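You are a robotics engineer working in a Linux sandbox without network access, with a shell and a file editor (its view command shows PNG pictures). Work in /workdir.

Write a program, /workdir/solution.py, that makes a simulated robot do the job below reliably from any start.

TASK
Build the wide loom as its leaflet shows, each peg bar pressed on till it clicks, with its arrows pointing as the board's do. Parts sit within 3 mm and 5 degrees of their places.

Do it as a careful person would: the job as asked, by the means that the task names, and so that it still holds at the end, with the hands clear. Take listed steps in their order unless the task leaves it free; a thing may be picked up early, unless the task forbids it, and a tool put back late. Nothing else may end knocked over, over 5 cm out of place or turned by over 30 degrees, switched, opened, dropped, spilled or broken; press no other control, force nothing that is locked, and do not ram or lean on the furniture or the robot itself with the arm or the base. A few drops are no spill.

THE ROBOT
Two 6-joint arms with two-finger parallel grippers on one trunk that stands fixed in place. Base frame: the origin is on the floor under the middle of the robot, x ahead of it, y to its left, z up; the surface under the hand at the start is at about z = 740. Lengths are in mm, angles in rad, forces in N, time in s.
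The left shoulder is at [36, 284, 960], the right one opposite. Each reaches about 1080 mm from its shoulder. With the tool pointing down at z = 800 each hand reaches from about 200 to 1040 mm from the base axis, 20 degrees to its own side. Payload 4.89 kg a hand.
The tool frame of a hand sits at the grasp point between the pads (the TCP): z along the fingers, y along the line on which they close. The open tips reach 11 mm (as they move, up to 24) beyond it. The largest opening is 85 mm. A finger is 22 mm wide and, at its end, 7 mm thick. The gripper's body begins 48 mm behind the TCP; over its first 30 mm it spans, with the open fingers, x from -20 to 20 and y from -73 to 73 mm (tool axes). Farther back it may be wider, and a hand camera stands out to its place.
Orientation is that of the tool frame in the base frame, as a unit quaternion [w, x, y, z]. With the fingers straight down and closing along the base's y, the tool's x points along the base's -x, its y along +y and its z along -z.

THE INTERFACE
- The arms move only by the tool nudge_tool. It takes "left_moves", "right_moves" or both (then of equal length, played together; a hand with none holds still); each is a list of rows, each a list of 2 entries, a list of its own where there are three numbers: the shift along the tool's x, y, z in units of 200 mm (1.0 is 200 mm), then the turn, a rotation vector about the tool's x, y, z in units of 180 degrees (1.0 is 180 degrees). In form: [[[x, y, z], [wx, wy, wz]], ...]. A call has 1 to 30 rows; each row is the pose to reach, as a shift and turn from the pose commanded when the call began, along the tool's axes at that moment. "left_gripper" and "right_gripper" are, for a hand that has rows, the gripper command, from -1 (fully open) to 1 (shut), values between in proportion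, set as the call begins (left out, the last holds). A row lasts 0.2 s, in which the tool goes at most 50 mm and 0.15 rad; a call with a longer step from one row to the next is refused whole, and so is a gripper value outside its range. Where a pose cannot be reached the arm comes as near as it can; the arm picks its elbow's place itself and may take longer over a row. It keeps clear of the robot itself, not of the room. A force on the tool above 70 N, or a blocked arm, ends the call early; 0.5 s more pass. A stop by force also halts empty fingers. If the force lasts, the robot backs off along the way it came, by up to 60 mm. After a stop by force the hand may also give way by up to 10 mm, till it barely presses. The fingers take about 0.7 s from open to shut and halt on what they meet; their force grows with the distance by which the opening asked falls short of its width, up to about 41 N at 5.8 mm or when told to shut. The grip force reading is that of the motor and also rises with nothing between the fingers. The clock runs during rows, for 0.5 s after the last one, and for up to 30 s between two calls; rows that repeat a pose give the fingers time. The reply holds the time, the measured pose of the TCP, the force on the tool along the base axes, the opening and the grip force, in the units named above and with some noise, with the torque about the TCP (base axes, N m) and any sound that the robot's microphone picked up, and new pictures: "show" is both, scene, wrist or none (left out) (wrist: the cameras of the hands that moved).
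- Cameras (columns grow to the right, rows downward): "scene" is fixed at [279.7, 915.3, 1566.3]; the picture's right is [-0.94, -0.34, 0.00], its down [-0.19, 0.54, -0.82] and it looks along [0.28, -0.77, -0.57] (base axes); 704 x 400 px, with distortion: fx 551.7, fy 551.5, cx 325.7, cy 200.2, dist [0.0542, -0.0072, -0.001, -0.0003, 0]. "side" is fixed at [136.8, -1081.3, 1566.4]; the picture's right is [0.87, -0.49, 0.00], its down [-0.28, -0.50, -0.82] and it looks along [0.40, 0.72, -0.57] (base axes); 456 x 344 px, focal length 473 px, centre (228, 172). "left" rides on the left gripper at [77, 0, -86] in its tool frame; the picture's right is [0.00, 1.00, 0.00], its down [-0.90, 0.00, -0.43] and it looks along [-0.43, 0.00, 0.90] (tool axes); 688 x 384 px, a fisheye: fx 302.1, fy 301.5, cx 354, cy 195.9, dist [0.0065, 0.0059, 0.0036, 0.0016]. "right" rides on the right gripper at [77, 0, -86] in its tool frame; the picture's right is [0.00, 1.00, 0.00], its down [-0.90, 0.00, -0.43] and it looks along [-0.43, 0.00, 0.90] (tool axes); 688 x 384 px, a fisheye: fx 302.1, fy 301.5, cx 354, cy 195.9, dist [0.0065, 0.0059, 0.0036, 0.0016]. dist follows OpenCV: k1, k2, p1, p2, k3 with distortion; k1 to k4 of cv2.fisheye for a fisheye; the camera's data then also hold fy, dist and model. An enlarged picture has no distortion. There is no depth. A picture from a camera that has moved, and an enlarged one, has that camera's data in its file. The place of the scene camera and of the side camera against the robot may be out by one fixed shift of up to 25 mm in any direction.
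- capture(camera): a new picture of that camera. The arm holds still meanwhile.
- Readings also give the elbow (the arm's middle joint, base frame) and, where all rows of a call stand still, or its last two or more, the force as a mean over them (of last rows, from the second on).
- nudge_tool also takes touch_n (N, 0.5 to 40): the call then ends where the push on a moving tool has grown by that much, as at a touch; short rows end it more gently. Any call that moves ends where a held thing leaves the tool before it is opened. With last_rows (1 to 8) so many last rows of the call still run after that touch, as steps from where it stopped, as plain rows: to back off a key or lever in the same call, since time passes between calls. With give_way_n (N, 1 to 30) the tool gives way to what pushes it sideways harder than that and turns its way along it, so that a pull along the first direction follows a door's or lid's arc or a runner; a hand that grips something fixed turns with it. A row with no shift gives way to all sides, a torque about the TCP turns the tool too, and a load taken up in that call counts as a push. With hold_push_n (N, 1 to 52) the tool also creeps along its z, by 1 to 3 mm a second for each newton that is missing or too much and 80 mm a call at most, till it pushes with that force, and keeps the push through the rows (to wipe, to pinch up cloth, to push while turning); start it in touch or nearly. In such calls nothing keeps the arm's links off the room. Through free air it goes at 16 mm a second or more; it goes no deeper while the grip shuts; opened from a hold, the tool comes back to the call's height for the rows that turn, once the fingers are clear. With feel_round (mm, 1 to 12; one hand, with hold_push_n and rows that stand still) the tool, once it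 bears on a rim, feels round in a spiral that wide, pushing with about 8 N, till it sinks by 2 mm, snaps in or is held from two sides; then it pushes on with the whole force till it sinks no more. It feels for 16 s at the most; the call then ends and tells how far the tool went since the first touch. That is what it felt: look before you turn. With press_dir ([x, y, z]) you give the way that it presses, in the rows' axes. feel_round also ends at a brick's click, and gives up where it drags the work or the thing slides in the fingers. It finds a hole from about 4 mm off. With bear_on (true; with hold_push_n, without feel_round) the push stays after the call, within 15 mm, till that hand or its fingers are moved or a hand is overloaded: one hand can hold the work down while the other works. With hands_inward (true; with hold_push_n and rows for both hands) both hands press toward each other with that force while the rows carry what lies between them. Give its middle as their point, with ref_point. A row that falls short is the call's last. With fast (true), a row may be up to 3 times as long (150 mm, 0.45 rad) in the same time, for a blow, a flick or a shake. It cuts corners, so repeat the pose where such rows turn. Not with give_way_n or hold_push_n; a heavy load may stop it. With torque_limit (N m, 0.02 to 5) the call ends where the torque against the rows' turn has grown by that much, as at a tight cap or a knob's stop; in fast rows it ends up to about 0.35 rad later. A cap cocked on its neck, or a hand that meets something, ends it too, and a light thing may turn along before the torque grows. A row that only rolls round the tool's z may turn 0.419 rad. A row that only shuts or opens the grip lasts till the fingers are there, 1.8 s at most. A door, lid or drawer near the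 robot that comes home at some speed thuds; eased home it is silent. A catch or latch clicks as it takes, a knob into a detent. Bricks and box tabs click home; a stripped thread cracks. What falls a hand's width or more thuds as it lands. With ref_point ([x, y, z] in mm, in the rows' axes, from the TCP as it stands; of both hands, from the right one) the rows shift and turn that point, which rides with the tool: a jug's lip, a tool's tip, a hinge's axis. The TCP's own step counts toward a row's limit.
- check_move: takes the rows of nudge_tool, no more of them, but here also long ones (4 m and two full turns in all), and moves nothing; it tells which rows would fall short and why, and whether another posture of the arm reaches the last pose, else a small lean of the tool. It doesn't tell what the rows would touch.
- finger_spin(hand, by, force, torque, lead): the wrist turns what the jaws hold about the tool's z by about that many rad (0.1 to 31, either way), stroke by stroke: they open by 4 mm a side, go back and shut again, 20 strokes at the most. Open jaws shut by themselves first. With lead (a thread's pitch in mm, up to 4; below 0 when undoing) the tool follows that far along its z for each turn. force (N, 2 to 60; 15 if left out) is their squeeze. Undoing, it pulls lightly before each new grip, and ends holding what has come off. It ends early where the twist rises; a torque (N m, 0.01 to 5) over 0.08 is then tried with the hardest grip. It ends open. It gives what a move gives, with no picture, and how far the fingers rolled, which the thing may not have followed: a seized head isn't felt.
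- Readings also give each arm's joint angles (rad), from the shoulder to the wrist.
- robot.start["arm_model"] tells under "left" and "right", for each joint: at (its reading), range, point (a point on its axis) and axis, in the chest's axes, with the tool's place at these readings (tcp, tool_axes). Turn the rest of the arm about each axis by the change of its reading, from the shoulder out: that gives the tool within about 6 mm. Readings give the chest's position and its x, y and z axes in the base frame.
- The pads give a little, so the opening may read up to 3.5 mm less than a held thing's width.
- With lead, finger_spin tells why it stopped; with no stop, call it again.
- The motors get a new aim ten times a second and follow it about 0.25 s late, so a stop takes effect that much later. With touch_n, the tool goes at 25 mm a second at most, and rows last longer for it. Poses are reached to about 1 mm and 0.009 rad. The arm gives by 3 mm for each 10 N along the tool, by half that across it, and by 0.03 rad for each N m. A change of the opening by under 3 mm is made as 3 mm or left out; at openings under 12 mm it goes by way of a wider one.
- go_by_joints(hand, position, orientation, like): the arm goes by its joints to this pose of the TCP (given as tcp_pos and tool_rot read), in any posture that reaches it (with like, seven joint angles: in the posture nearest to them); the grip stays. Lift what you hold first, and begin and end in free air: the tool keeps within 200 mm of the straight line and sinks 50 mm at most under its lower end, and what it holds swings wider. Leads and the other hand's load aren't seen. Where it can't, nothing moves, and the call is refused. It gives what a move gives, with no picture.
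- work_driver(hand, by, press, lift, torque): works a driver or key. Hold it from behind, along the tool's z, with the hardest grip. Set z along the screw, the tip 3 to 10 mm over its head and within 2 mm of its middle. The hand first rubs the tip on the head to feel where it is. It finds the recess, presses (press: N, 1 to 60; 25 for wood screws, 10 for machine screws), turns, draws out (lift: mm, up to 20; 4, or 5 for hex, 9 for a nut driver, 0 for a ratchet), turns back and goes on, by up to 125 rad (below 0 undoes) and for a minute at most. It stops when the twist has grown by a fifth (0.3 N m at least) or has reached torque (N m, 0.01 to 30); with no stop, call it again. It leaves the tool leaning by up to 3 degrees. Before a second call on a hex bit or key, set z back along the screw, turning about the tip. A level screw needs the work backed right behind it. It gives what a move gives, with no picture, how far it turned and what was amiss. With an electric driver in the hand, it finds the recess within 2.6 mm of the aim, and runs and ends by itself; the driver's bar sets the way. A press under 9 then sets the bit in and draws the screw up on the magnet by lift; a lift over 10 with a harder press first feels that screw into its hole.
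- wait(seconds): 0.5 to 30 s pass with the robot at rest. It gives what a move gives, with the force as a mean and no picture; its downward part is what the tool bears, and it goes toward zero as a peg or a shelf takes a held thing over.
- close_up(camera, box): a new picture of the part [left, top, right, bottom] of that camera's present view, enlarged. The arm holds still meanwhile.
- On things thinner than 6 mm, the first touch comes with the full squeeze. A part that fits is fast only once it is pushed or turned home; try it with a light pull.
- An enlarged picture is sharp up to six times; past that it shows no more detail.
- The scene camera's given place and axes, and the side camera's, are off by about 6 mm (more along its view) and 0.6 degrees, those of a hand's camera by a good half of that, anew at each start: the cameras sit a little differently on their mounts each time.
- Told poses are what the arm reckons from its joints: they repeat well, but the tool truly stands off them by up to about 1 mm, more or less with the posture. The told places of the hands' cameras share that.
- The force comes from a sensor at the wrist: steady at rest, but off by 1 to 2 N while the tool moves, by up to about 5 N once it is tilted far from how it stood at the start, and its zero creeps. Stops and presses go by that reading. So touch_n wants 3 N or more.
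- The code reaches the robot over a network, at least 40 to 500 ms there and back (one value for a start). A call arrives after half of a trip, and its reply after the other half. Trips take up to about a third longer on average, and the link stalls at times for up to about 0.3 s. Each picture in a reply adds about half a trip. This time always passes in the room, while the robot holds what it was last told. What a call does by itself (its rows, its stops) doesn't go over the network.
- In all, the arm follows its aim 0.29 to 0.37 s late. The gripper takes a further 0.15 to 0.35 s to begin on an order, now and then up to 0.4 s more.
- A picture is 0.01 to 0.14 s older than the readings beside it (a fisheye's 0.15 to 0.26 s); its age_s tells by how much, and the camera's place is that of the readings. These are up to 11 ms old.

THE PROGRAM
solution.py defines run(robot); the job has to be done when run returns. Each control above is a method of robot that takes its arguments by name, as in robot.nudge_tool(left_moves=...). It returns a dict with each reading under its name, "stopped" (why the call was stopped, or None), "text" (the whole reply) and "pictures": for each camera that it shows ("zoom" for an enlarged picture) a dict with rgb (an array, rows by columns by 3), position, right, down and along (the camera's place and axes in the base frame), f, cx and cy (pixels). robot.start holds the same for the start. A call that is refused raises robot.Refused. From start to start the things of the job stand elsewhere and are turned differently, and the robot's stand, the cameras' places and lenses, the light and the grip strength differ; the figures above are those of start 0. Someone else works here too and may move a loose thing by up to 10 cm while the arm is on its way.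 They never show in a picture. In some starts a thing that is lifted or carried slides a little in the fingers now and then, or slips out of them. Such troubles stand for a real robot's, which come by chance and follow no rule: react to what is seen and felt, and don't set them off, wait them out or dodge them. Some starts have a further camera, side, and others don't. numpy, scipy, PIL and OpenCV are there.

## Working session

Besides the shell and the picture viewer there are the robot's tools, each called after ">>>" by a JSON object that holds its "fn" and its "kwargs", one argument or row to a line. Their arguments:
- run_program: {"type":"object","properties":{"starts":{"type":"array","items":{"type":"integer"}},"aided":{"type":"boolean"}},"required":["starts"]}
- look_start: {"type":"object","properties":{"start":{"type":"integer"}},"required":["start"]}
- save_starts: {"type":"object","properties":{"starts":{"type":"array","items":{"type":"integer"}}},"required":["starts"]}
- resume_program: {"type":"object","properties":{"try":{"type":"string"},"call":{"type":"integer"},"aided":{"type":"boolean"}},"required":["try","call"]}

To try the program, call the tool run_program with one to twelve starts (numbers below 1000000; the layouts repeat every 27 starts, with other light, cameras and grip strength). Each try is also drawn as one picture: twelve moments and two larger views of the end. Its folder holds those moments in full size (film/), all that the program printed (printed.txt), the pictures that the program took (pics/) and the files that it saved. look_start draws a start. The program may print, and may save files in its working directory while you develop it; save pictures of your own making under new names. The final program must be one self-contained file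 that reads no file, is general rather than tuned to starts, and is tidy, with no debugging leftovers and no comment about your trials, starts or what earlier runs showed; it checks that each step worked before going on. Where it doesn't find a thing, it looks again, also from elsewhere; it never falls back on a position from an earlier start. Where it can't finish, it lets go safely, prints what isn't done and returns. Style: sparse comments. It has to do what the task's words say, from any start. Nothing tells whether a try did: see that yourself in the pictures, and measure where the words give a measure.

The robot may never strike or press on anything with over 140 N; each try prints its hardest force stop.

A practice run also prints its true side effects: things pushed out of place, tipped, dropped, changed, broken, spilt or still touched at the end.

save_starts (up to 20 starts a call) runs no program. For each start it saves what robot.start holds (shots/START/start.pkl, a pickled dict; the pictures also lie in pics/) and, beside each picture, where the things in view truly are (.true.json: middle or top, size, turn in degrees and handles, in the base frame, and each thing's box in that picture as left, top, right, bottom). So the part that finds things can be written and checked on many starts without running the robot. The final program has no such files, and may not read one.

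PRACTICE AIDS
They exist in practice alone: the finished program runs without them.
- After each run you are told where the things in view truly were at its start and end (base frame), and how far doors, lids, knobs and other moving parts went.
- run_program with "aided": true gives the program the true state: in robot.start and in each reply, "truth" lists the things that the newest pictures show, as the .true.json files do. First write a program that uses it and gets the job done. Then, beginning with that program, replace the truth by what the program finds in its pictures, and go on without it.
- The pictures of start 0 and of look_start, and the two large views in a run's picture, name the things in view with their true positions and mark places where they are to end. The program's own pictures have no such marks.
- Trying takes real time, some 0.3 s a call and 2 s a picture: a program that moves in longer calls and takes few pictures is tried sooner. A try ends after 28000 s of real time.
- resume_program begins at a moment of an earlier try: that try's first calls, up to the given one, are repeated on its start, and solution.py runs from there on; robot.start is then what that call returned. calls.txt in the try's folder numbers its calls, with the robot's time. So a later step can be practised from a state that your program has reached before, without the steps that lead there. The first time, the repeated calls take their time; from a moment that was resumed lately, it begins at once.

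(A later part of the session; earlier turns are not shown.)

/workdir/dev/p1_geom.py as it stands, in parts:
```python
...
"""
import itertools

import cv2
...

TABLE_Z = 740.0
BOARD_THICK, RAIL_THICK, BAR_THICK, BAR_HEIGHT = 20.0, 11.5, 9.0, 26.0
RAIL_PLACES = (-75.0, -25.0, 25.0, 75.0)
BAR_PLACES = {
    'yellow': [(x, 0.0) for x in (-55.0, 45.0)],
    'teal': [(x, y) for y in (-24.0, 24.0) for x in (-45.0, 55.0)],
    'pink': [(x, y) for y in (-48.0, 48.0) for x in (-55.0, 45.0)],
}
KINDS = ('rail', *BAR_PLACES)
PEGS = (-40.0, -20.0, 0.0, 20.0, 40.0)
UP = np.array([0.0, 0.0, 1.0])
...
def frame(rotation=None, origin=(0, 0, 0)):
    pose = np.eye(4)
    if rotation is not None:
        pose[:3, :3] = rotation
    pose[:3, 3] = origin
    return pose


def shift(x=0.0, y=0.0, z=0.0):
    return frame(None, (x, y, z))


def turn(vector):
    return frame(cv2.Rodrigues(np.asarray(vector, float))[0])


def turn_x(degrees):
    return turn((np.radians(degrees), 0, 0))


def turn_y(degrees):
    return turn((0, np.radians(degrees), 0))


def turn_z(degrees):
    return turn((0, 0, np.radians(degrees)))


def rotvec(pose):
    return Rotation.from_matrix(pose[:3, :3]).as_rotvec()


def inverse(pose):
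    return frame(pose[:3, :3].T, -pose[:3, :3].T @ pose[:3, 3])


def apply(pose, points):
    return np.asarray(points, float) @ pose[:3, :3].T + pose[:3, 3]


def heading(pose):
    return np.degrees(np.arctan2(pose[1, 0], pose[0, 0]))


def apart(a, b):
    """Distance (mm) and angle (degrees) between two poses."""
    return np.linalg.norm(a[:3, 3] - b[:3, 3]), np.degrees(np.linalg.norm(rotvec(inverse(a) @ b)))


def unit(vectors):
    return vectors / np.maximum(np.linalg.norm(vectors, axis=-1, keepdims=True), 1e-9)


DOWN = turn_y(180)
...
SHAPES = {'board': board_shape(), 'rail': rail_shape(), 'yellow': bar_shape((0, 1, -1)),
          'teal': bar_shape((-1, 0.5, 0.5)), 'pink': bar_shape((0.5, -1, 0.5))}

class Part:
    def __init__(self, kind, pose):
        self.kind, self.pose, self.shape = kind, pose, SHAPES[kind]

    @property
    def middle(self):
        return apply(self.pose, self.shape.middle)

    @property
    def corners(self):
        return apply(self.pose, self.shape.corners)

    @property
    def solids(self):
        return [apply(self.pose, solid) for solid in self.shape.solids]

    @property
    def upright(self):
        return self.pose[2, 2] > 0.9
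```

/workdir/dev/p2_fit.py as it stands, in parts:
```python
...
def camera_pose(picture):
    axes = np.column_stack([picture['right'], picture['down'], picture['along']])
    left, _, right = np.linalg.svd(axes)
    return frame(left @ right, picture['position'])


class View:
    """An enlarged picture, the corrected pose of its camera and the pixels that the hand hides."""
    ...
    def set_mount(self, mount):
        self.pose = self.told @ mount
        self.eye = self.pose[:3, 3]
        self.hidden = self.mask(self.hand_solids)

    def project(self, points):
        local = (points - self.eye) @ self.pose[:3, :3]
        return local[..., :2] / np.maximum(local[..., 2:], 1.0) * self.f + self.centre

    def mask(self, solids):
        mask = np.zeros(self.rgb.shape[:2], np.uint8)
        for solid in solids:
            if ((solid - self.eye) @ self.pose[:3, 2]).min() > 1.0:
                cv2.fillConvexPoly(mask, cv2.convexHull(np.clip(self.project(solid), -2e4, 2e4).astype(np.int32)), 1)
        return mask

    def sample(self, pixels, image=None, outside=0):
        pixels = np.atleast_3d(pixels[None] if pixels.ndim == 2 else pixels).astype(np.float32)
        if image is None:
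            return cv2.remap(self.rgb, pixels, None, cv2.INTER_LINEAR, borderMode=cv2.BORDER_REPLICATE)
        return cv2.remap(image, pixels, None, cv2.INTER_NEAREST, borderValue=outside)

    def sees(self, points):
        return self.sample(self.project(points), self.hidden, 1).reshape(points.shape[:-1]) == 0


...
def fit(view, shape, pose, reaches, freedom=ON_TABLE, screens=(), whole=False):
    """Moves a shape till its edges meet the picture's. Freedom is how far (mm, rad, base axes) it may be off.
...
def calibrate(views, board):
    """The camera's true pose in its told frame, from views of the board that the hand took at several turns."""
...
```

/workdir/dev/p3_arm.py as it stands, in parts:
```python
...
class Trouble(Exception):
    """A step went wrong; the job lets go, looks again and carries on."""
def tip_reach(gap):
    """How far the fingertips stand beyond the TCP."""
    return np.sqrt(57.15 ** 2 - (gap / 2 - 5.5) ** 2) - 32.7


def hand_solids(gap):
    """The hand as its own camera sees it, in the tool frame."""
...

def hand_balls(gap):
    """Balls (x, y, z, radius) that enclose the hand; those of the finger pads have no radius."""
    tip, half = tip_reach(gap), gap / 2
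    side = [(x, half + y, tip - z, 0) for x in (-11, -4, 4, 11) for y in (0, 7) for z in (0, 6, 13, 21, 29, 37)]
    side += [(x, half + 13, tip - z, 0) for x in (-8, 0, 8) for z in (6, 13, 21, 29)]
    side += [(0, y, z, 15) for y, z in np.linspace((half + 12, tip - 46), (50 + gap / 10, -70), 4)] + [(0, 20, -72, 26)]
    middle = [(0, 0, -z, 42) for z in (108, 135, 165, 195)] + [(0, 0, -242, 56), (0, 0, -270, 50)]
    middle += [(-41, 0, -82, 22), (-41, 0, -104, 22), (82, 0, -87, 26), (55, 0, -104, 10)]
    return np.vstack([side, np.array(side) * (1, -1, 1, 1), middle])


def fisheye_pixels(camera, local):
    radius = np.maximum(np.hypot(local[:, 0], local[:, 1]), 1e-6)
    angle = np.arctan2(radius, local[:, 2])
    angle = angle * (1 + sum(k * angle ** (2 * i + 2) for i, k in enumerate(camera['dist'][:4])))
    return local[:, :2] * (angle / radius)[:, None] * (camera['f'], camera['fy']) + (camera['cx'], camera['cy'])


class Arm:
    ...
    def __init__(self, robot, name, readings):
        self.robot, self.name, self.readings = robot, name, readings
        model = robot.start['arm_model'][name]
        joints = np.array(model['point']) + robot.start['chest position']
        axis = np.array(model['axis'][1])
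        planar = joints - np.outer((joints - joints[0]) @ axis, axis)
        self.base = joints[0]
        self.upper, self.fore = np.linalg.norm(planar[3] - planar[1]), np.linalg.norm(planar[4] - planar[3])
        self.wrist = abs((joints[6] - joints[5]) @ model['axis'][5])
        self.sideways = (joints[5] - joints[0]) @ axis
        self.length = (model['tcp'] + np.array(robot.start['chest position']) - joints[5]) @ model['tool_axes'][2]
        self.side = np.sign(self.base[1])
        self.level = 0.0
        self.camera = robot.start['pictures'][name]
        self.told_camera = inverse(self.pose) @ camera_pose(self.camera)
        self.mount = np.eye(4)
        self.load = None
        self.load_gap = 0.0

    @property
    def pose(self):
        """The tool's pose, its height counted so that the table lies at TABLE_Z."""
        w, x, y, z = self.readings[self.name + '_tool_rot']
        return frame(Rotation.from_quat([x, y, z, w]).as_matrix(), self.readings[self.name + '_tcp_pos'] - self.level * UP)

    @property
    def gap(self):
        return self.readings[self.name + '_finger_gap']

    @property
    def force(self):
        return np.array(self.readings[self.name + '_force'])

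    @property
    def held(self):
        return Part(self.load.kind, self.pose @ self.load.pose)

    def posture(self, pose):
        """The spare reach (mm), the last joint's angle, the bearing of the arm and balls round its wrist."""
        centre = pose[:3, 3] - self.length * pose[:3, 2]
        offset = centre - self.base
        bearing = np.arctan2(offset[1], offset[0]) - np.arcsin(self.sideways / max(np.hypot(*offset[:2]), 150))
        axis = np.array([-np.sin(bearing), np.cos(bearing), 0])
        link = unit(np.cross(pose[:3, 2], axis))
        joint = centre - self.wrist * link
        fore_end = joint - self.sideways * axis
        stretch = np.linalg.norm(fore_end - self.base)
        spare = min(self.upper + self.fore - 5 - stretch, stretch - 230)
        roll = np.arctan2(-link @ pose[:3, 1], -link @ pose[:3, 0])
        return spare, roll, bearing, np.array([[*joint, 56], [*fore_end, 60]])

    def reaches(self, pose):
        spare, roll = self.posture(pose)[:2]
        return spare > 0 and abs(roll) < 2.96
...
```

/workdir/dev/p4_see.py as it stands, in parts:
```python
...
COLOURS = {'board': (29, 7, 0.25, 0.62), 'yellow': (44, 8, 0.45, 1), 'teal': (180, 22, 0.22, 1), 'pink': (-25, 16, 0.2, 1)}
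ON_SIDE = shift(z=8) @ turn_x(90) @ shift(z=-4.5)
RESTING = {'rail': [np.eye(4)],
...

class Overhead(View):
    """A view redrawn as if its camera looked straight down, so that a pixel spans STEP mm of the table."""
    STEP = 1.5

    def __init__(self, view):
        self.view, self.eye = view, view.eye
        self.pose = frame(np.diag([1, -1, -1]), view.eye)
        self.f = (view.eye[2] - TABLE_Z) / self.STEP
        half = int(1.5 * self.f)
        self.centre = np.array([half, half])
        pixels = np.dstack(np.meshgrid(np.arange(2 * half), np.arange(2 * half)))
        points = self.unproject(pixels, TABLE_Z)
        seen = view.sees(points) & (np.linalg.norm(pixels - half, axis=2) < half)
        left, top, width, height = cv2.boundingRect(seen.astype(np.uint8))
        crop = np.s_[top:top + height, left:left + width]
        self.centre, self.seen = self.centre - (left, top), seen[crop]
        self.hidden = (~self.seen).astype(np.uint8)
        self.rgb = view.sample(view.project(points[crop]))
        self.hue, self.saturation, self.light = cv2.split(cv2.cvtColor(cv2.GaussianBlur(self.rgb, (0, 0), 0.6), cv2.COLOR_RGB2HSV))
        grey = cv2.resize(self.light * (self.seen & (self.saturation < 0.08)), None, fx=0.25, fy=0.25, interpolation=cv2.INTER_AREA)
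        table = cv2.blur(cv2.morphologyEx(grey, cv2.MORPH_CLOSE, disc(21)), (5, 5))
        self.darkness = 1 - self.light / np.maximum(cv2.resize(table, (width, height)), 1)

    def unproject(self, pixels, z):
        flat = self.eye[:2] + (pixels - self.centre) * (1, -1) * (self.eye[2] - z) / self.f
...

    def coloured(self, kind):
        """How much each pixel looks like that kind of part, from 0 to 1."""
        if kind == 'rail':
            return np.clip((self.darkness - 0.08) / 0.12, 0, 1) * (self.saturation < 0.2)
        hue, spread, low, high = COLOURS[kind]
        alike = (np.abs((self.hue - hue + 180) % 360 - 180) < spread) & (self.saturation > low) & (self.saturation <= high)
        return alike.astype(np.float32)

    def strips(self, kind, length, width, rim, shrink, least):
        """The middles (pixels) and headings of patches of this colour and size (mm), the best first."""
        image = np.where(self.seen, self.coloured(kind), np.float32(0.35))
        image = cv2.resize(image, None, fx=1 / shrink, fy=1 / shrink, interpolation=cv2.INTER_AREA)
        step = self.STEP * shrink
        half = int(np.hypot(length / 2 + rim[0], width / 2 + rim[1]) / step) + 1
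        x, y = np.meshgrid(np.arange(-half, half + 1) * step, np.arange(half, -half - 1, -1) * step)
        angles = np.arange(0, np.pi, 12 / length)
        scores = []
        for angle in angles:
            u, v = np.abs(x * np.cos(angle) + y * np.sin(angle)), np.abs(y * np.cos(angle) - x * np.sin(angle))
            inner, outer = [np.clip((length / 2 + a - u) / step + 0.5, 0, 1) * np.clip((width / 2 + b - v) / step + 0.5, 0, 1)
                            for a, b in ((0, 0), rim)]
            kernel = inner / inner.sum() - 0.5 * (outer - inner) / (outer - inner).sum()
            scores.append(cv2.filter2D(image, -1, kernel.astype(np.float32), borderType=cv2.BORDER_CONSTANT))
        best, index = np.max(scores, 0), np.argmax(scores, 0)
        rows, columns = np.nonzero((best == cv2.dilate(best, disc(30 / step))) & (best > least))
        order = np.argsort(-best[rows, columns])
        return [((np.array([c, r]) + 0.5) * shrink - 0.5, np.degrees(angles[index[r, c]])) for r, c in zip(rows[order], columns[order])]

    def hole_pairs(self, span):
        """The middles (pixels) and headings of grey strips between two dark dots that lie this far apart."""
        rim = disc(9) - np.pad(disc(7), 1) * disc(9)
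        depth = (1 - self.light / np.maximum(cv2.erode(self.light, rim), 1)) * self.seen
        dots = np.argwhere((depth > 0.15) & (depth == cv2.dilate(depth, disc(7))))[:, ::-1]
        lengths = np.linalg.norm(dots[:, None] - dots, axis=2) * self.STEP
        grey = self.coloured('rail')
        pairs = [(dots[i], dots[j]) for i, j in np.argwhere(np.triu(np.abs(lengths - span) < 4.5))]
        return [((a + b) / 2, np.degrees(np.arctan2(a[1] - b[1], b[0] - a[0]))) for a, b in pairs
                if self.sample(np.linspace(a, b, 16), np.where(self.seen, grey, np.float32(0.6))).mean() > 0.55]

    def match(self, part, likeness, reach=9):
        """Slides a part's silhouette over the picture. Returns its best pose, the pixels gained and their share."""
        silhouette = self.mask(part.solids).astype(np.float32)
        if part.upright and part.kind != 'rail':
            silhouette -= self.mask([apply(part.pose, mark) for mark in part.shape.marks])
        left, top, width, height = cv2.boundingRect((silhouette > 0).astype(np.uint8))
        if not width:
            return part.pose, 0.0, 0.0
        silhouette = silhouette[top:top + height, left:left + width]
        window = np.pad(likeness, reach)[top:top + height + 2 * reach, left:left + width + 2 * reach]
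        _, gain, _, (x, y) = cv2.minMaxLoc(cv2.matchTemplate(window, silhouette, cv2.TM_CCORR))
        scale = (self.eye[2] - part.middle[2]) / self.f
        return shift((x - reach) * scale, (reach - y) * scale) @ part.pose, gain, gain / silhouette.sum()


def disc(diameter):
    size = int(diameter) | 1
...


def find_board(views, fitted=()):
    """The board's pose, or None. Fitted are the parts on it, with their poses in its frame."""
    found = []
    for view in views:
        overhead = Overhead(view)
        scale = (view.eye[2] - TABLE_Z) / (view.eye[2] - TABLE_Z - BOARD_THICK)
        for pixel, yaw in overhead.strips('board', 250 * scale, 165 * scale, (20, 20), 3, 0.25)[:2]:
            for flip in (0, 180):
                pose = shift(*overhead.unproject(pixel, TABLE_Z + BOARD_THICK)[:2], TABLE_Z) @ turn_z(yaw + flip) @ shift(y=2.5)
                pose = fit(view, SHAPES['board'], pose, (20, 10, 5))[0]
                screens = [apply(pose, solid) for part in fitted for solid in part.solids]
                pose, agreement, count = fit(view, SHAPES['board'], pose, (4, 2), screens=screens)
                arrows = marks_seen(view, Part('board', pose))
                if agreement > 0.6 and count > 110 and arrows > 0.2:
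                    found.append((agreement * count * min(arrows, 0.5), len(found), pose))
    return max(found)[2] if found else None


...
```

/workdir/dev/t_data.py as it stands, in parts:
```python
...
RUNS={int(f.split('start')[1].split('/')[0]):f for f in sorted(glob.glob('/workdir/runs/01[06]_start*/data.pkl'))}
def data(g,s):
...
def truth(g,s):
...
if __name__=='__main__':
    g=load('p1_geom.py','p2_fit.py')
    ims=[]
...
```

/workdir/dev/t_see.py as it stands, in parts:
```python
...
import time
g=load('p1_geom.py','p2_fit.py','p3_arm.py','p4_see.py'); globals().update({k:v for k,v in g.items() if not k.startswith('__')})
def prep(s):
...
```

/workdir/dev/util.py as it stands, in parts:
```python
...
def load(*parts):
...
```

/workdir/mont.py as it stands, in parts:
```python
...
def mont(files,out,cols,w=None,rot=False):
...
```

```bash
cd /workdir/dev; python - <<'EOF'
s=open('p1_geom.py').read()
s=s.replace("import itertools\n","import collections\nimport functools\nimport itertools\n")
s=s.replace("TABLE_Z = 740.0\n","TABLE_Z = 740.0\nSAFE_Z = TABLE_Z + 72  # nothing that lies on the table, the finished loom included, stands this high\n")
a=s.index("RAIL_PLACES = "); b=s.index("PEGS = ")
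s=s[:a]+'''RAIL_PLACES = (-75.0, -25.0, 25.0, 75.0)
BAR_PLACES = {
    'yellow': [(x, 0.0) for x in (-55.0, 45.0)],
    'teal': [(x, y) for y in (-24.0, 24.0) for x in (-45.0, 55.0)],
    'pink': [(x, y) for y in (-48.0, 48.0) for x in (-55.0, 45.0)],
}
KINDS = ('rail', *BAR_PLACES)
'''+s[b:]
a=s.index("class Part:")
s=s[:a]+'''class Part:
    def __init__(self, kind, pose, mark=0.0):
        self.kind, self.pose, self.shape = kind, pose, SHAPES[kind]
        self.mark = mark  # how well it was seen

    def moved(self, by):
        return Part(self.kind, by @ self.pose)

    @property
    def middle(self):
        return apply(self.pose, self.shape.middle)

    @property
    def corners(self):
        return apply(self.pose, self.shape.corners)

    @property
    def spine(self):
        return apply(self.pose, self.shape.middle + np.outer(np.linspace(-0.9, 0.9, 13), (self.shape.high[0], 0, 0)))

    @property
    def solids(self):
        return [apply(self.pose, solid) for solid in self.shape.solids]

    @property
    def roll(self):
        """Its turn about its own length in degrees: 0 when it stands upright."""
        return np.degrees(np.arctan2(self.pose[2, 1], self.pose[2, 2]))

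    @property
    def upright(self):
        return self.pose[2, 2] > 0.95


def resting(kind, position, yaw, roll, height=TABLE_Z):
    """A part that lies level at this height, its middle over the position."""
    part = Part(kind, turn_z(yaw) @ turn_x(roll))
    return part.moved(shift(*(position[:2] - part.middle[:2]), height - np.vstack(part.solids)[:, 2].min()))


LEAFLET = [Part('rail', shift(x, 0, BOARD_THICK) @ turn_z(90)) for x in RAIL_PLACES]
LEAFLET += [Part(kind, shift(x, y, BOARD_THICK + RAIL_THICK)) for kind, places in BAR_PLACES.items() for x, y in places]
'''
open('p1_geom.py','w').write(s)

s=open('p3_arm.py').read()
s=s.replace("def hand_balls","@functools.lru_cache\ndef hand_balls")
a=s.index("        self.level = 0.0")
s=s[:a]+'''        self.camera = robot.start['pictures'][name]
        self.told_camera = inverse(self.pose) @ camera_pose(self.camera)
        self.mount = np.eye(4)
        self.white = np.ones(3)
        self.load = None  # the part in the fingers, in the tool frame
        self.load_gap = 0.0
        self.heard = ''

    @property
    def pose(self):
        w, x, y, z = self.readings[self.name + '_tool_rot']
        return frame(Rotation.from_quat([x, y, z, w]).as_matrix(), self.readings[self.name + '_tcp_pos'])

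    @property
    def gap(self):
        return self.readings[self.name + '_finger_gap']

    @property
    def held(self):
        return self.load.moved(self.pose)

    def posture(self, pose):
        """The spare reach (mm), the last joint's angle, the bearing of the arm and balls round its wrist."""
        along = pose[:3, 2]
        centre = pose[:3, 3] - self.length * along
        offset = centre - self.base
        bearing = np.arctan2(offset[1], offset[0]) - np.arcsin(self.sideways / max(np.hypot(*offset[:2]), 150))
        axis = np.array([-np.sin(bearing), np.cos(bearing), 0])
        link = unit(np.array([-along[2] * axis[1], along[2] * axis[0], along[0] * axis[1] - along[1] * axis[0]]))
        joint = centre - self.wrist * link
        fore_end = joint - self.sideways * axis
        stretch = np.linalg.norm(fore_end - self.base)
        spare = min(self.upper + self.fore - 5 - stretch, stretch - 230)
        roll = np.arctan2(-link @ pose[:3, 1], -link @ pose[:3, 0])
        return spare, roll, bearing, np.array([[*joint, 56], [*fore_end, 60]])

    def strain(self, pose):
        """How awkward it is to work at a pose; infinite where the arm can't get there and lift off again."""
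        spare, roll = self.posture(pose)[:2]
        spare = min(spare, self.posture(shift(z=75) @ pose)[0])
        across = -self.side * pose[1, 3]
        if spare < 0 or abs(roll) > 2.9 or across > 280:
            return np.inf
        inward = unit(self.base[:2] - pose[:2, 3]) @ pose[:2, 2]
        return 150 / (spare + 6) + 25 * max(abs(roll) - 2.3, 0) + 0.04 * max(across, 0) + 20 * max(inward, 0)

    def balls(self, pose, opening, load=None):
        """Balls round the hand, the wrist and the load."""
        hand = hand_balls(round(opening))
        balls = [np.column_stack([apply(pose, hand[:, :3]), hand[:, 3]]), self.posture(pose)[3]]
        if load:
            balls.append(np.pad(apply(pose, load.corners), ((0, 0), (0, 1))))
        return np.vstack(balls)

    def raised(self, pose):
        """The pose, lifted as far as needed for the hand and its load to pass over everything on the table."""
        balls = self.balls(pose, self.gap, self.load)
        return shift(z=max(SAFE_Z - (balls[:, 2] - balls[:, 3]).min(), 0)) @ pose

    def unwound(self, pose):
        """Position, lean and twist of a pose; the twist keeps count of the last joint's turn."""
        axis = np.cross(-UP, pose[:3, 2])
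        lean = unit(axis) * np.arccos(np.clip(-pose[2, 2], -1, 1))
        twist = np.radians(heading(turn(-lean) @ pose @ DOWN))
        _, roll, bearing, _ = self.posture(pose)
        return np.array([*pose[:3, 3], *lean[:2], twist + 2 * np.pi * np.round((bearing + roll - twist) / (2 * np.pi))])

    def between(self, start, end, step=35.0):
        a, b = self.unwound(start), self.unwound(end)
        turning = np.linalg.norm(b[3:5] - a[3:5]) + abs(b[5] - a[5])
        count = int(max(1, np.ceil(np.linalg.norm(b[:3] - a[:3]) / step), np.ceil(turning / 0.13)))
        return [shift(*v[:3]) @ turn((v[3], v[4], 0)) @ turn((0, 0, v[5])) @ DOWN for v in np.linspace(a, b, count + 1)[1:]]

    def send(self, poses, **options):
        """One call that goes through the poses. Returns why it was stopped, if it was."""
        steps = [inverse(self.pose) @ pose for pose in poses]
        rows = [[(step[:3, 3] / 200).tolist(), (rotvec(step) / np.pi).tolist()] for step in steps]
        reply = self.robot.nudge_tool(**{self.name + '_moves': rows}, **options)
        self.readings.update(reply)
        self.heard += str(reply.get('heard', ''))
        if self.load and self.gap < self.load_gap - 5:
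            raise Trouble('the part left the fingers')
        return reply['stopped']

    def move(self, *goals, step=40.0):
        poses = [pose for a, b in zip((self.pose, *goals), goals) for pose in self.between(a, b, step)]
        poses += poses[-1:] * 2
        for rows in np.array_split(poses, np.ceil(len(poses) / 22)):
            stopped = self.send(rows)
            if stopped:
                raise Trouble('a move was stopped: ' + stopped)
        distance, angle = apart(self.pose, goals[-1])
        if distance > 6 or angle > 3:
            raise Trouble('a pose was not reached')

    def feel(self, goal, force, step=1.5):
        """Goes straight to the goal or till the hand meets this force. Tells whether it did."""
        poses = self.between(self.pose, goal, max(step, apart(self.pose, goal)[0] / 27))
        stopped = self.send(poses + poses[-1:] * 2, touch_n=force)
        if stopped and 'force' not in stopped:
            raise Trouble('a move was stopped: ' + stopped)
        return bool(stopped)

    def settle(self, goal, points, within):
        """Repeats a move till the given points (tool frame) stand over their places; the arm skips tiny steps."""
        for attempt in range(6):
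            error = np.linalg.norm((apply(self.pose, points) - apply(goal, points))[:, :2], axis=1).max()
            if error < within and apart(self.pose, goal)[0] < 1.5:
                return
            self.move(*[shift(z=2) @ goal] * (attempt > 0), goal, step=10)

    def grip(self, opening):
        self.load = None
        if abs(self.gap - opening) > 1:
            self.send([self.pose], **{self.name + '_gripper': float(np.clip(1 - 2 * opening / 85, -1, 1))})

    def view(self, points=None, border=15):
        """An enlarged picture of these points, or a wide one."""
        height, width = self.camera['rgb'].shape[:2]
        box = np.add(self.WIDE, (self.camera['cx'], self.camera['cy']) * 2)
        if points is not None:
            pixels = fisheye_pixels(self.camera, apply(inverse(self.pose @ self.told_camera @ self.mount), points))
            box = np.concatenate([pixels.min(0) - border, pixels.max(0) + border])
        low = np.clip(box[:2], (60, 0), (width - 140, height - 80))
        high = np.clip(box[2:], low + 60, (width - 60, height))
        picture = self.robot.close_up(camera=self.name, box=[int(v) for v in (*low, *high)])['pictures']['zoom']
        view = View(picture, self.mount, [apply(self.pose, solid) for solid in hand_solids(self.gap)])
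        view.rgb /= self.white
        return view
'''
open('p3_arm.py','w').write(s)

s=open('p4_see.py').read()
a=s.index("ON_SIDE ="); b=s.index("class Overhead")
s=s[:a]+"\n\n"+s[b:]
a=s.index("def find_board")
s=s[:a]+'''def table_white(view):
    """The colour cast of a view that shows mostly the grey table."""
    points = np.array([(x, y, TABLE_Z) for x in range(420, 860, 8) for y in range(-300, 300, 8)])
    colours = view.sample(view.project(points))[0][view.sees(points)] + 1
    colours /= colours.mean(1, keepdims=True)
    white = np.median(colours, 0)
    return np.median(colours[np.linalg.norm(colours - white, axis=1) < 0.1], 0)


def arrows_agree(view, part):
    """Above zero if the part's arrows are seen to point along its x axis, below zero if against it."""
    marks = np.array(part.shape.marks)
    wide = (0.6 * marks[:, (0, 2)] + 0.4 * marks.mean(1, keepdims=True)).reshape(-1, 3)
    points = apply(part.pose, np.array([wide, wide + (0.65 * np.ptp(marks[0, :, 0]), 0, 0)]))
    level = np.log(view.sample(view.project(points)) + 12) @ part.shape.mark_contrast
    visible = view.sees(points).all(0)
    return (level[0] - level[1])[visible].mean() if visible.any() else 0.0


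def find_board(overheads, fitted=()):
    """The board's pose, or None. Fitted are the parts on it, with their poses in its frame."""
    found = []
    for overhead in overheads:
        view = overhead.view
        scale = (view.eye[2] - TABLE_Z) / (view.eye[2] - TABLE_Z - BOARD_THICK)
        for pixel, yaw in overhead.strips('board', 250 * scale, 165 * scale, (20, 20), 3, 0.25)[:2]:
            for flip in (0, 180):
                pose = shift(*overhead.unproject(pixel, TABLE_Z + BOARD_THICK)[:2], TABLE_Z) @ turn_z(yaw + flip) @ shift(y=2.5)
                pose = fit(view, SHAPES['board'], pose, (20, 10, 5))[0]
                screens = [part.moved(pose).corners for part in fitted]
                pose, agreement, count = fit(view, SHAPES['board'], pose, (4, 2), screens=screens)
                if agreement > 0.65 and count > 110 and arrows_agree(view, Part('board', pose)) > 0.15:
                    found.append((agreement ** 2 * count, len(found), pose))
    return max(found)[2] if found else None


def examine(overhead, guess, reaches=(4, 2.5, 1.5)):
    """The part that is truly seen near a guess, or None."""
    view, rail = overhead.view, guess.kind == 'rail'
    pose, agreement, _ = fit(view, guess.shape, guess.pose, reaches, whole=not rail)
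    part = Part(guess.kind, pose)
    visible, share = view.sees(part.spine).mean(), overhead.match(part, 0)[2]
    if agreement < 0.73 or visible < 0.65 or share < (0.0 if rail and agreement > 0.8 else 0.45):
        return None
    part.mark = (agreement + 0.5 * share) * visible * 300 / np.linalg.norm(part.middle - view.eye)
    if part.upright and not rail and arrows_agree(view, part) < 0:
        part.mark /= 2
    return part


def find_parts(overhead, kinds=KINDS):
    """The parts that lie on the table in a view."""
    found = []
    scale = (overhead.eye[2] - TABLE_Z) / (overhead.eye[2] - TABLE_Z - 11)
    for kind in kinds:
        if kind == 'rail':
            for pixel, yaw in overhead.hole_pairs(126 * scale):
                found.append(examine(overhead, resting(kind, overhead.unproject(pixel, TABLE_Z + RAIL_THICK), yaw, 0)))
            continue
        for pixel, yaw in overhead.strips(kind, 99 * scale, 11, (10, 0), 2, 0.5)[:8]:
            position = overhead.unproject(pixel, TABLE_Z + 9)
            guesses = [overhead.match(resting(kind, position, yaw + flip, roll), 12) for roll in (0, 90) for flip in (0, 180)]
            best = max(gain for _, gain, _ in guesses)
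            found += [examine(overhead, guess) for guess, gain, share in guesses if share > 0.25 and gain > 0.7 * best]
    kept = []
    for part in sorted(filter(None, found), key=lambda part: -part.mark):
        if not any(overlap(part, other) for other in kept):
            kept.append(part)
    return kept


def overlap(a, b):
    """Whether two parts take up the same room, so that they are one and the same."""
    return (np.linalg.norm(a.spine[:, None, :2] - b.spine[:, :2], axis=2).min(1) < 12).mean() > 0.3


def is_gone(overhead, part):
    """Whether a view shows the place of a part, and shows it empty."""
    if overhead.sees(part.spine).mean() < 0.7 or overhead.match(part, 5)[2] > 0:
        return False
    return fit(overhead.view, part.shape, part.pose, (5, 2))[1] < 0.6
'''
a=s.index("    def coloured"); b=s.index("    def strips")
s=s[:a]+'''    def _coloured(self, kind):
        """How much each pixel looks like that kind of part, from 0 to 1."""
        if kind == 'rail':
            return np.clip((self.darkness - 0.08) / 0.12, 0, 1) * (self.saturation < 0.2)
        hue, spread, low, high = COLOURS[kind]
        alike = (np.abs((self.hue - hue + 180) % 360 - 180) < spread) & (self.saturation > low) & (self.saturation <= high)
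        return alike.astype(np.float32)

'''+s[b:]
s=s.replace("        self.darkness = 1 - self.light / np.maximum(cv2.resize(table, (width, height)), 1)\n","        self.darkness = 1 - self.light / np.maximum(cv2.resize(table, (width, height)), 1)\n        self.colours = {kind: self._coloured(kind) for kind in SHAPES}\n")
s=s.replace("self.coloured(kind)","self.colours[kind]").replace("self.coloured('rail')","self.colours['rail']")
s=s.replace("def match(self, part, likeness, reach=9):","def match(self, part, reach):").replace("Returns its best pose, the pixels gained and their share.","Returns it at the best place, the pixels gained and their share.")
s=s.replace("return part.pose, 0.0, 0.0","return part, 0.0, 0.0").replace("        window = np.pad(likeness","        likeness = (2 * self.colours[part.kind] - 1) * self.seen\n        window = np.pad(likeness")
s=s.replace("return shift((x - reach) * scale, (reach - y) * scale) @ part.pose, gain","return part.moved(shift((x - reach) * scale, (reach - y) * scale)), gain")
open('p4_see.py','w').write(s)
EOF
cat > p5_plan.py <<'EOF'


# ---------------------------------------------------------------- room to move

class Surroundings:
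    """Where the table is bare, and how far any point is from the leaflets, the wall and other things on the tables."""
    STEP = 5.0
    ORIGIN = np.array([150.0, -750.0, TABLE_Z])
    CLUTTER_HEIGHT, LEAFLET_HEIGHT, LEAFLET_DEPTH = 58.0, 275.0, 190.0

    def __init__(self, overheads, parts):
        self.points = self.ORIGIN + self.STEP * np.stack(np.meshgrid(range(240), range(300), [0], indexing='ij'), -1)[:, :, 0]
        table, loom, other = np.zeros((3, 240, 300), bool)
        for overhead in overheads:
            grey = overhead.seen & (overhead.saturation < 0.06) & (overhead.darkness < 0.3)
            grey &= overhead.light < 1.25 * np.median(overhead.light[grey])
            state = np.where(cv2.medianBlur(grey.astype(np.uint8), 5), 1, 3).astype(np.uint8)
            state[cv2.dilate(overhead.mask([part.corners for part in parts]), disc(13)) > 0] = 2
            state = overhead.sample(overhead.project(self.points), state * overhead.seen)
            table, loom, other = table | (state == 1), loom | (state == 2), other | (state == 3)
        taken = ndimage.binary_opening(~table & ~loom, np.ones((3, 3)))
        self.bare = ~taken
        x = self.points[:, :, 0]
        sheets = ndimage.binary_opening(other & ~table, np.ones((6, 18))) & (x > 760)
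        feet = np.where(sheets.any(0), x[sheets.argmax(0), 0], np.inf)
        feet = ndimage.minimum_filter1d(feet, 5) - self.STEP
        slope = np.clip((x - feet) * self.LEAFLET_HEIGHT / self.LEAFLET_DEPTH, 0, self.LEAFLET_HEIGHT)
        height = np.where(x >= feet, slope, taken * self.CLUTTER_HEIGHT)
        height[x > feet[110:190].min() + self.LEAFLET_DEPTH] = np.inf
        self.bare &= height == 0
        self.height = height
        filled = height[:, :, None] > np.arange(70) * self.STEP
        self.distances = ndimage.distance_transform_edt(~filled, self.STEP).astype(np.float32) - self.STEP / 2

    def cells(self, points):
        return ((points - self.ORIGIN) / self.STEP).T


class Room:
    """The surroundings together with the loom's parts as they lie now."""

    def __init__(self, surroundings, parts):
        self.surroundings, self.parts = surroundings, parts
        self.inverses = np.array([inverse(part.pose @ shift(*part.shape.middle)) for part in parts])
        self.halves = np.array([(part.shape.high - part.shape.low) / 2 for part in parts])

    def without(self, part):
        return Room(self.surroundings, [other for other in self.parts if other is not part])

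    def from_fixed(self, balls):
        distances = ndimage.map_coordinates(self.surroundings.distances, self.surroundings.cells(balls[:, :3]), order=1, mode='nearest')
        return (distances - balls[:, 3]).min()

    def clearance(self, balls):
        """The least distance of the balls from anything; below zero also where one of them meets the table."""
        if (balls[:, 2] - 1.1 * balls[:, 3]).min() < TABLE_Z + 0.3:
            return -1.0
        local = balls[:, :3] @ self.inverses[:, :3, :3].transpose(0, 2, 1) + self.inverses[:, None, :3, 3]
        outside = np.linalg.norm(np.maximum(np.abs(local) - self.halves[:, None], 0), axis=2)
        return min((outside - balls[:, 3]).min(), self.from_fixed(balls))

    def free_radii(self):
        """For each cell of the table, how far the bare table reaches round it."""
        bare = self.surroundings.bare.astype(np.uint8)
        for part in self.parts:
            cv2.fillConvexPoly(bare, cv2.convexHull(np.round(self.surroundings.cells(part.corners)[1::-1].T).astype(np.int32)), 0)
        return cv2.distanceTransform(bare, cv2.DIST_L2, 5) * self.surroundings.STEP


# ---------------------------------------------------------------- grasps

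# The tool's pose in the part's frame; rolls are those at which the part can be put down again from this grasp.
Grasp = collections.namedtuple('Grasp', 'pose opening width cost rolls use')
FIT, STAND_UP, FETCH = range(3)


def peg_grasps(bar):
    """The fingers close along the bar, on the caps of its second and fourth peg. This leaves them room in the loom,
    and lets the hand lean round the bar, to take it lying and put it down standing."""
    def grasp(angle, aside, side, cost, rolls, use):
        pose = shift(-0.55, 0, 25.2) @ turn_x(angle) @ shift(0, aside, tip_reach(53) - 3.7) @ turn_z(side) @ DOWN
        return Grasp(pose, 53, 47.3, cost, rolls, use)

    if bar.upright:
        return [grasp(lean, 0, side, 0.8 * abs(lean), [0], FIT if abs(lean) < 20 else FETCH)
                for lean in (0, -14, 14, -28, 28) for side in (-90, 90)]
    if abs(abs(bar.roll) - 90) > 6 or abs(bar.pose[2, 0]) > 0.05:
        return []
    up, grasps = np.sign(bar.roll), []
    for lean, side in itertools.product((47, 30, 20, 10, 0, -15, -30), (-90, 90)):
        angle = 90 - lean
        camera_down = side == -90 * up
        spare = angle - (58 if camera_down else 32)
        if spare <= 33:
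            rolls = [up * roll for roll in (max(spare, 0), spare + 12) if 0 <= roll <= 33]
            grasps.append(grasp(-up * angle, 0.15 * lean * up, side, 0.6 * max(spare, 0), rolls, STAND_UP))
        grasps.append(grasp(-up * angle, 0.15 * lean * up, side, 0.5 * abs(lean), [90 * up], FETCH))
    return grasps


def cross_grasps(part):
    """The fingers close across the part. The hand may pitch along it and, a little, roll round it."""
    across = unit(np.cross(UP, part.pose[:3, 0]))
    axes = frame(np.column_stack([part.pose[:3, 0], across, np.cross(part.pose[:3, 0], across)]), part.middle)
    local = apply(inverse(axes), np.vstack(part.solids))
    low, high = local.min(0), local.max(0)
    base = inverse(part.pose) @ axes @ shift(0, (low[1] + high[1]) / 2, low[2])
    width, rail, grasps = high[1] - low[1], part.kind == 'rail', []
    for place, pitch, roll in itertools.product(PEGS, (0, -15, 15, -30, 30, -45, 45), (0, -8, 8, -15, 15)):
        tilt, opening = np.radians(abs(pitch)), width + (9 if roll else 11)
        corner_to_peg = (min(6.5 / np.tan(max(tilt, 0.01)), 22) - 6.5 * np.tan(tilt)) / 2
        along = place * (1.25 if rail else 1) + np.sign(pitch) * (corner_to_peg - 11 * np.cos(tilt))
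        height = 1.8 + 11 * np.sin(tilt) + (opening / 2 + 7) * np.sin(np.radians(abs(roll))) * np.cos(tilt)
        cost = 0.5 * abs(pitch) + 2.2 * abs(roll) + 0.25 * abs(place)
        use = FIT if rail and part.upright and not roll and cost < 14 else FETCH
        for flip in (0, 180):
            pose = base @ shift(along, 0, height) @ turn_y(pitch) @ turn_x(roll) @ shift(z=tip_reach(width)) @ turn_z(flip) @ DOWN
            grasps.append(Grasp(pose, opening, width, cost, [part.roll], use))
    return grasps


def grasps_for(part, use):
    grasps = [] if part.kind == 'rail' else peg_grasps(part)
    if use == FETCH or part.kind == 'rail':
        grasps += cross_grasps(part)
    return [grasp for grasp in grasps if grasp.use == use or (use == FETCH and grasp.use == FIT)]
EOF
cat > t_sur.py <<'EOF'
from t_data import *
import time
g=load('p1_geom.py','p2_fit.py','p3_arm.py','p4_see.py','p5_plan.py'); globals().update({k:v for k,v in g.items() if not k.startswith('__')})
def prep(s):
    d=data(g,s); T=truth(g,s); out=[]
    for n in ('left','right'):
        V=d['survey'][n]+d['cal'][n]
        white=table_white(V[0])
        for v in V: v.rgb=(v.rgb/white).astype(np.float32)
        m,b,q=calibrate(V[:1]+V[2:],d['board'])
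        for v in V: v.set_mount(m)
        out.append(V)
    return out,T,b,d
if __name__=='__main__':
    ims=[]
    for s in RUNS:
        VV,T,b,d=prep(s); t=time.time()
        O=[Overhead(v) for v in VV[0][:2]+VV[1][:2]]
        fb=find_board(O); parts=[]
        for p in sorted([p for o in O for p in find_parts(o)],key=lambda p:-p.mark):
            if not any(overlap(p,q) for q in parts): parts.append(p)
        err=[min((apart(p.pose,q)[0],min(apart(p.pose,q)[1],180-apart(p.pose,q)[1]) if k=='rail' else apart(p.pose,q)[1]) for k,q in T if k==p.kind) for p in parts]
        t1=time.time(); S=Surroundings(O,parts+[Part('board',b)])
        print(s,np.round(apart(fb,b),1),len(parts),np.max(err,0).round(1),round(t1-t,1),round(time.time()-t1,1))
        im=cv2.applyColorMap(np.clip(np.nan_to_num(S.height,posinf=300)*.8,0,255).astype(np.uint8),cv2.COLORMAP_JET); im[S.bare]=128
        for p in parts+[Part('board',b)]: cv2.fillConvexPoly(im,cv2.convexHull(np.round(S.cells(p.corners)[1::-1].T).astype(np.int32)),(0,0,0))
        ims.append(cv2.resize(im[::-1,::-1],None,fx=1.5,fy=1.5,interpolation=cv2.INTER_NEAREST))
    mont(ims,'pics/a.png',4)
EOF
python t_sur.py
```

```text
16 [0.3 0. ] 14 [3.8 0.7] 3.5 0.5
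0 [0.6 0. ] 14 [3.1 0.7] 4.1 0.6
11 [1.4 0.6] 14 [1.5 0.6] 4.1 0.6
13 [1.6 0.5] 14 [1.5 0.9] 3.3 0.5
19 [0.2 0. ] 14 [1.5 0.8] 3.4 0.6
22 [0.4 0. ] 13 [1.6 0.7] 4.1 0.6
25 [0.9 0.8] 14 [2.8 0.9] 3.2 0.5
3 [0.4 0.1] 14 [1.9 0.6] 3.8 0.5
5 [0.5 0.1] 14 [1.7 0.6] 3.5 0.5
7 [1.8 0.1] 14 [3.8 1. ] 3.9 0.5
9 [0.2 0. ] 14 [2.8 0.6] 5.4 0.6
```

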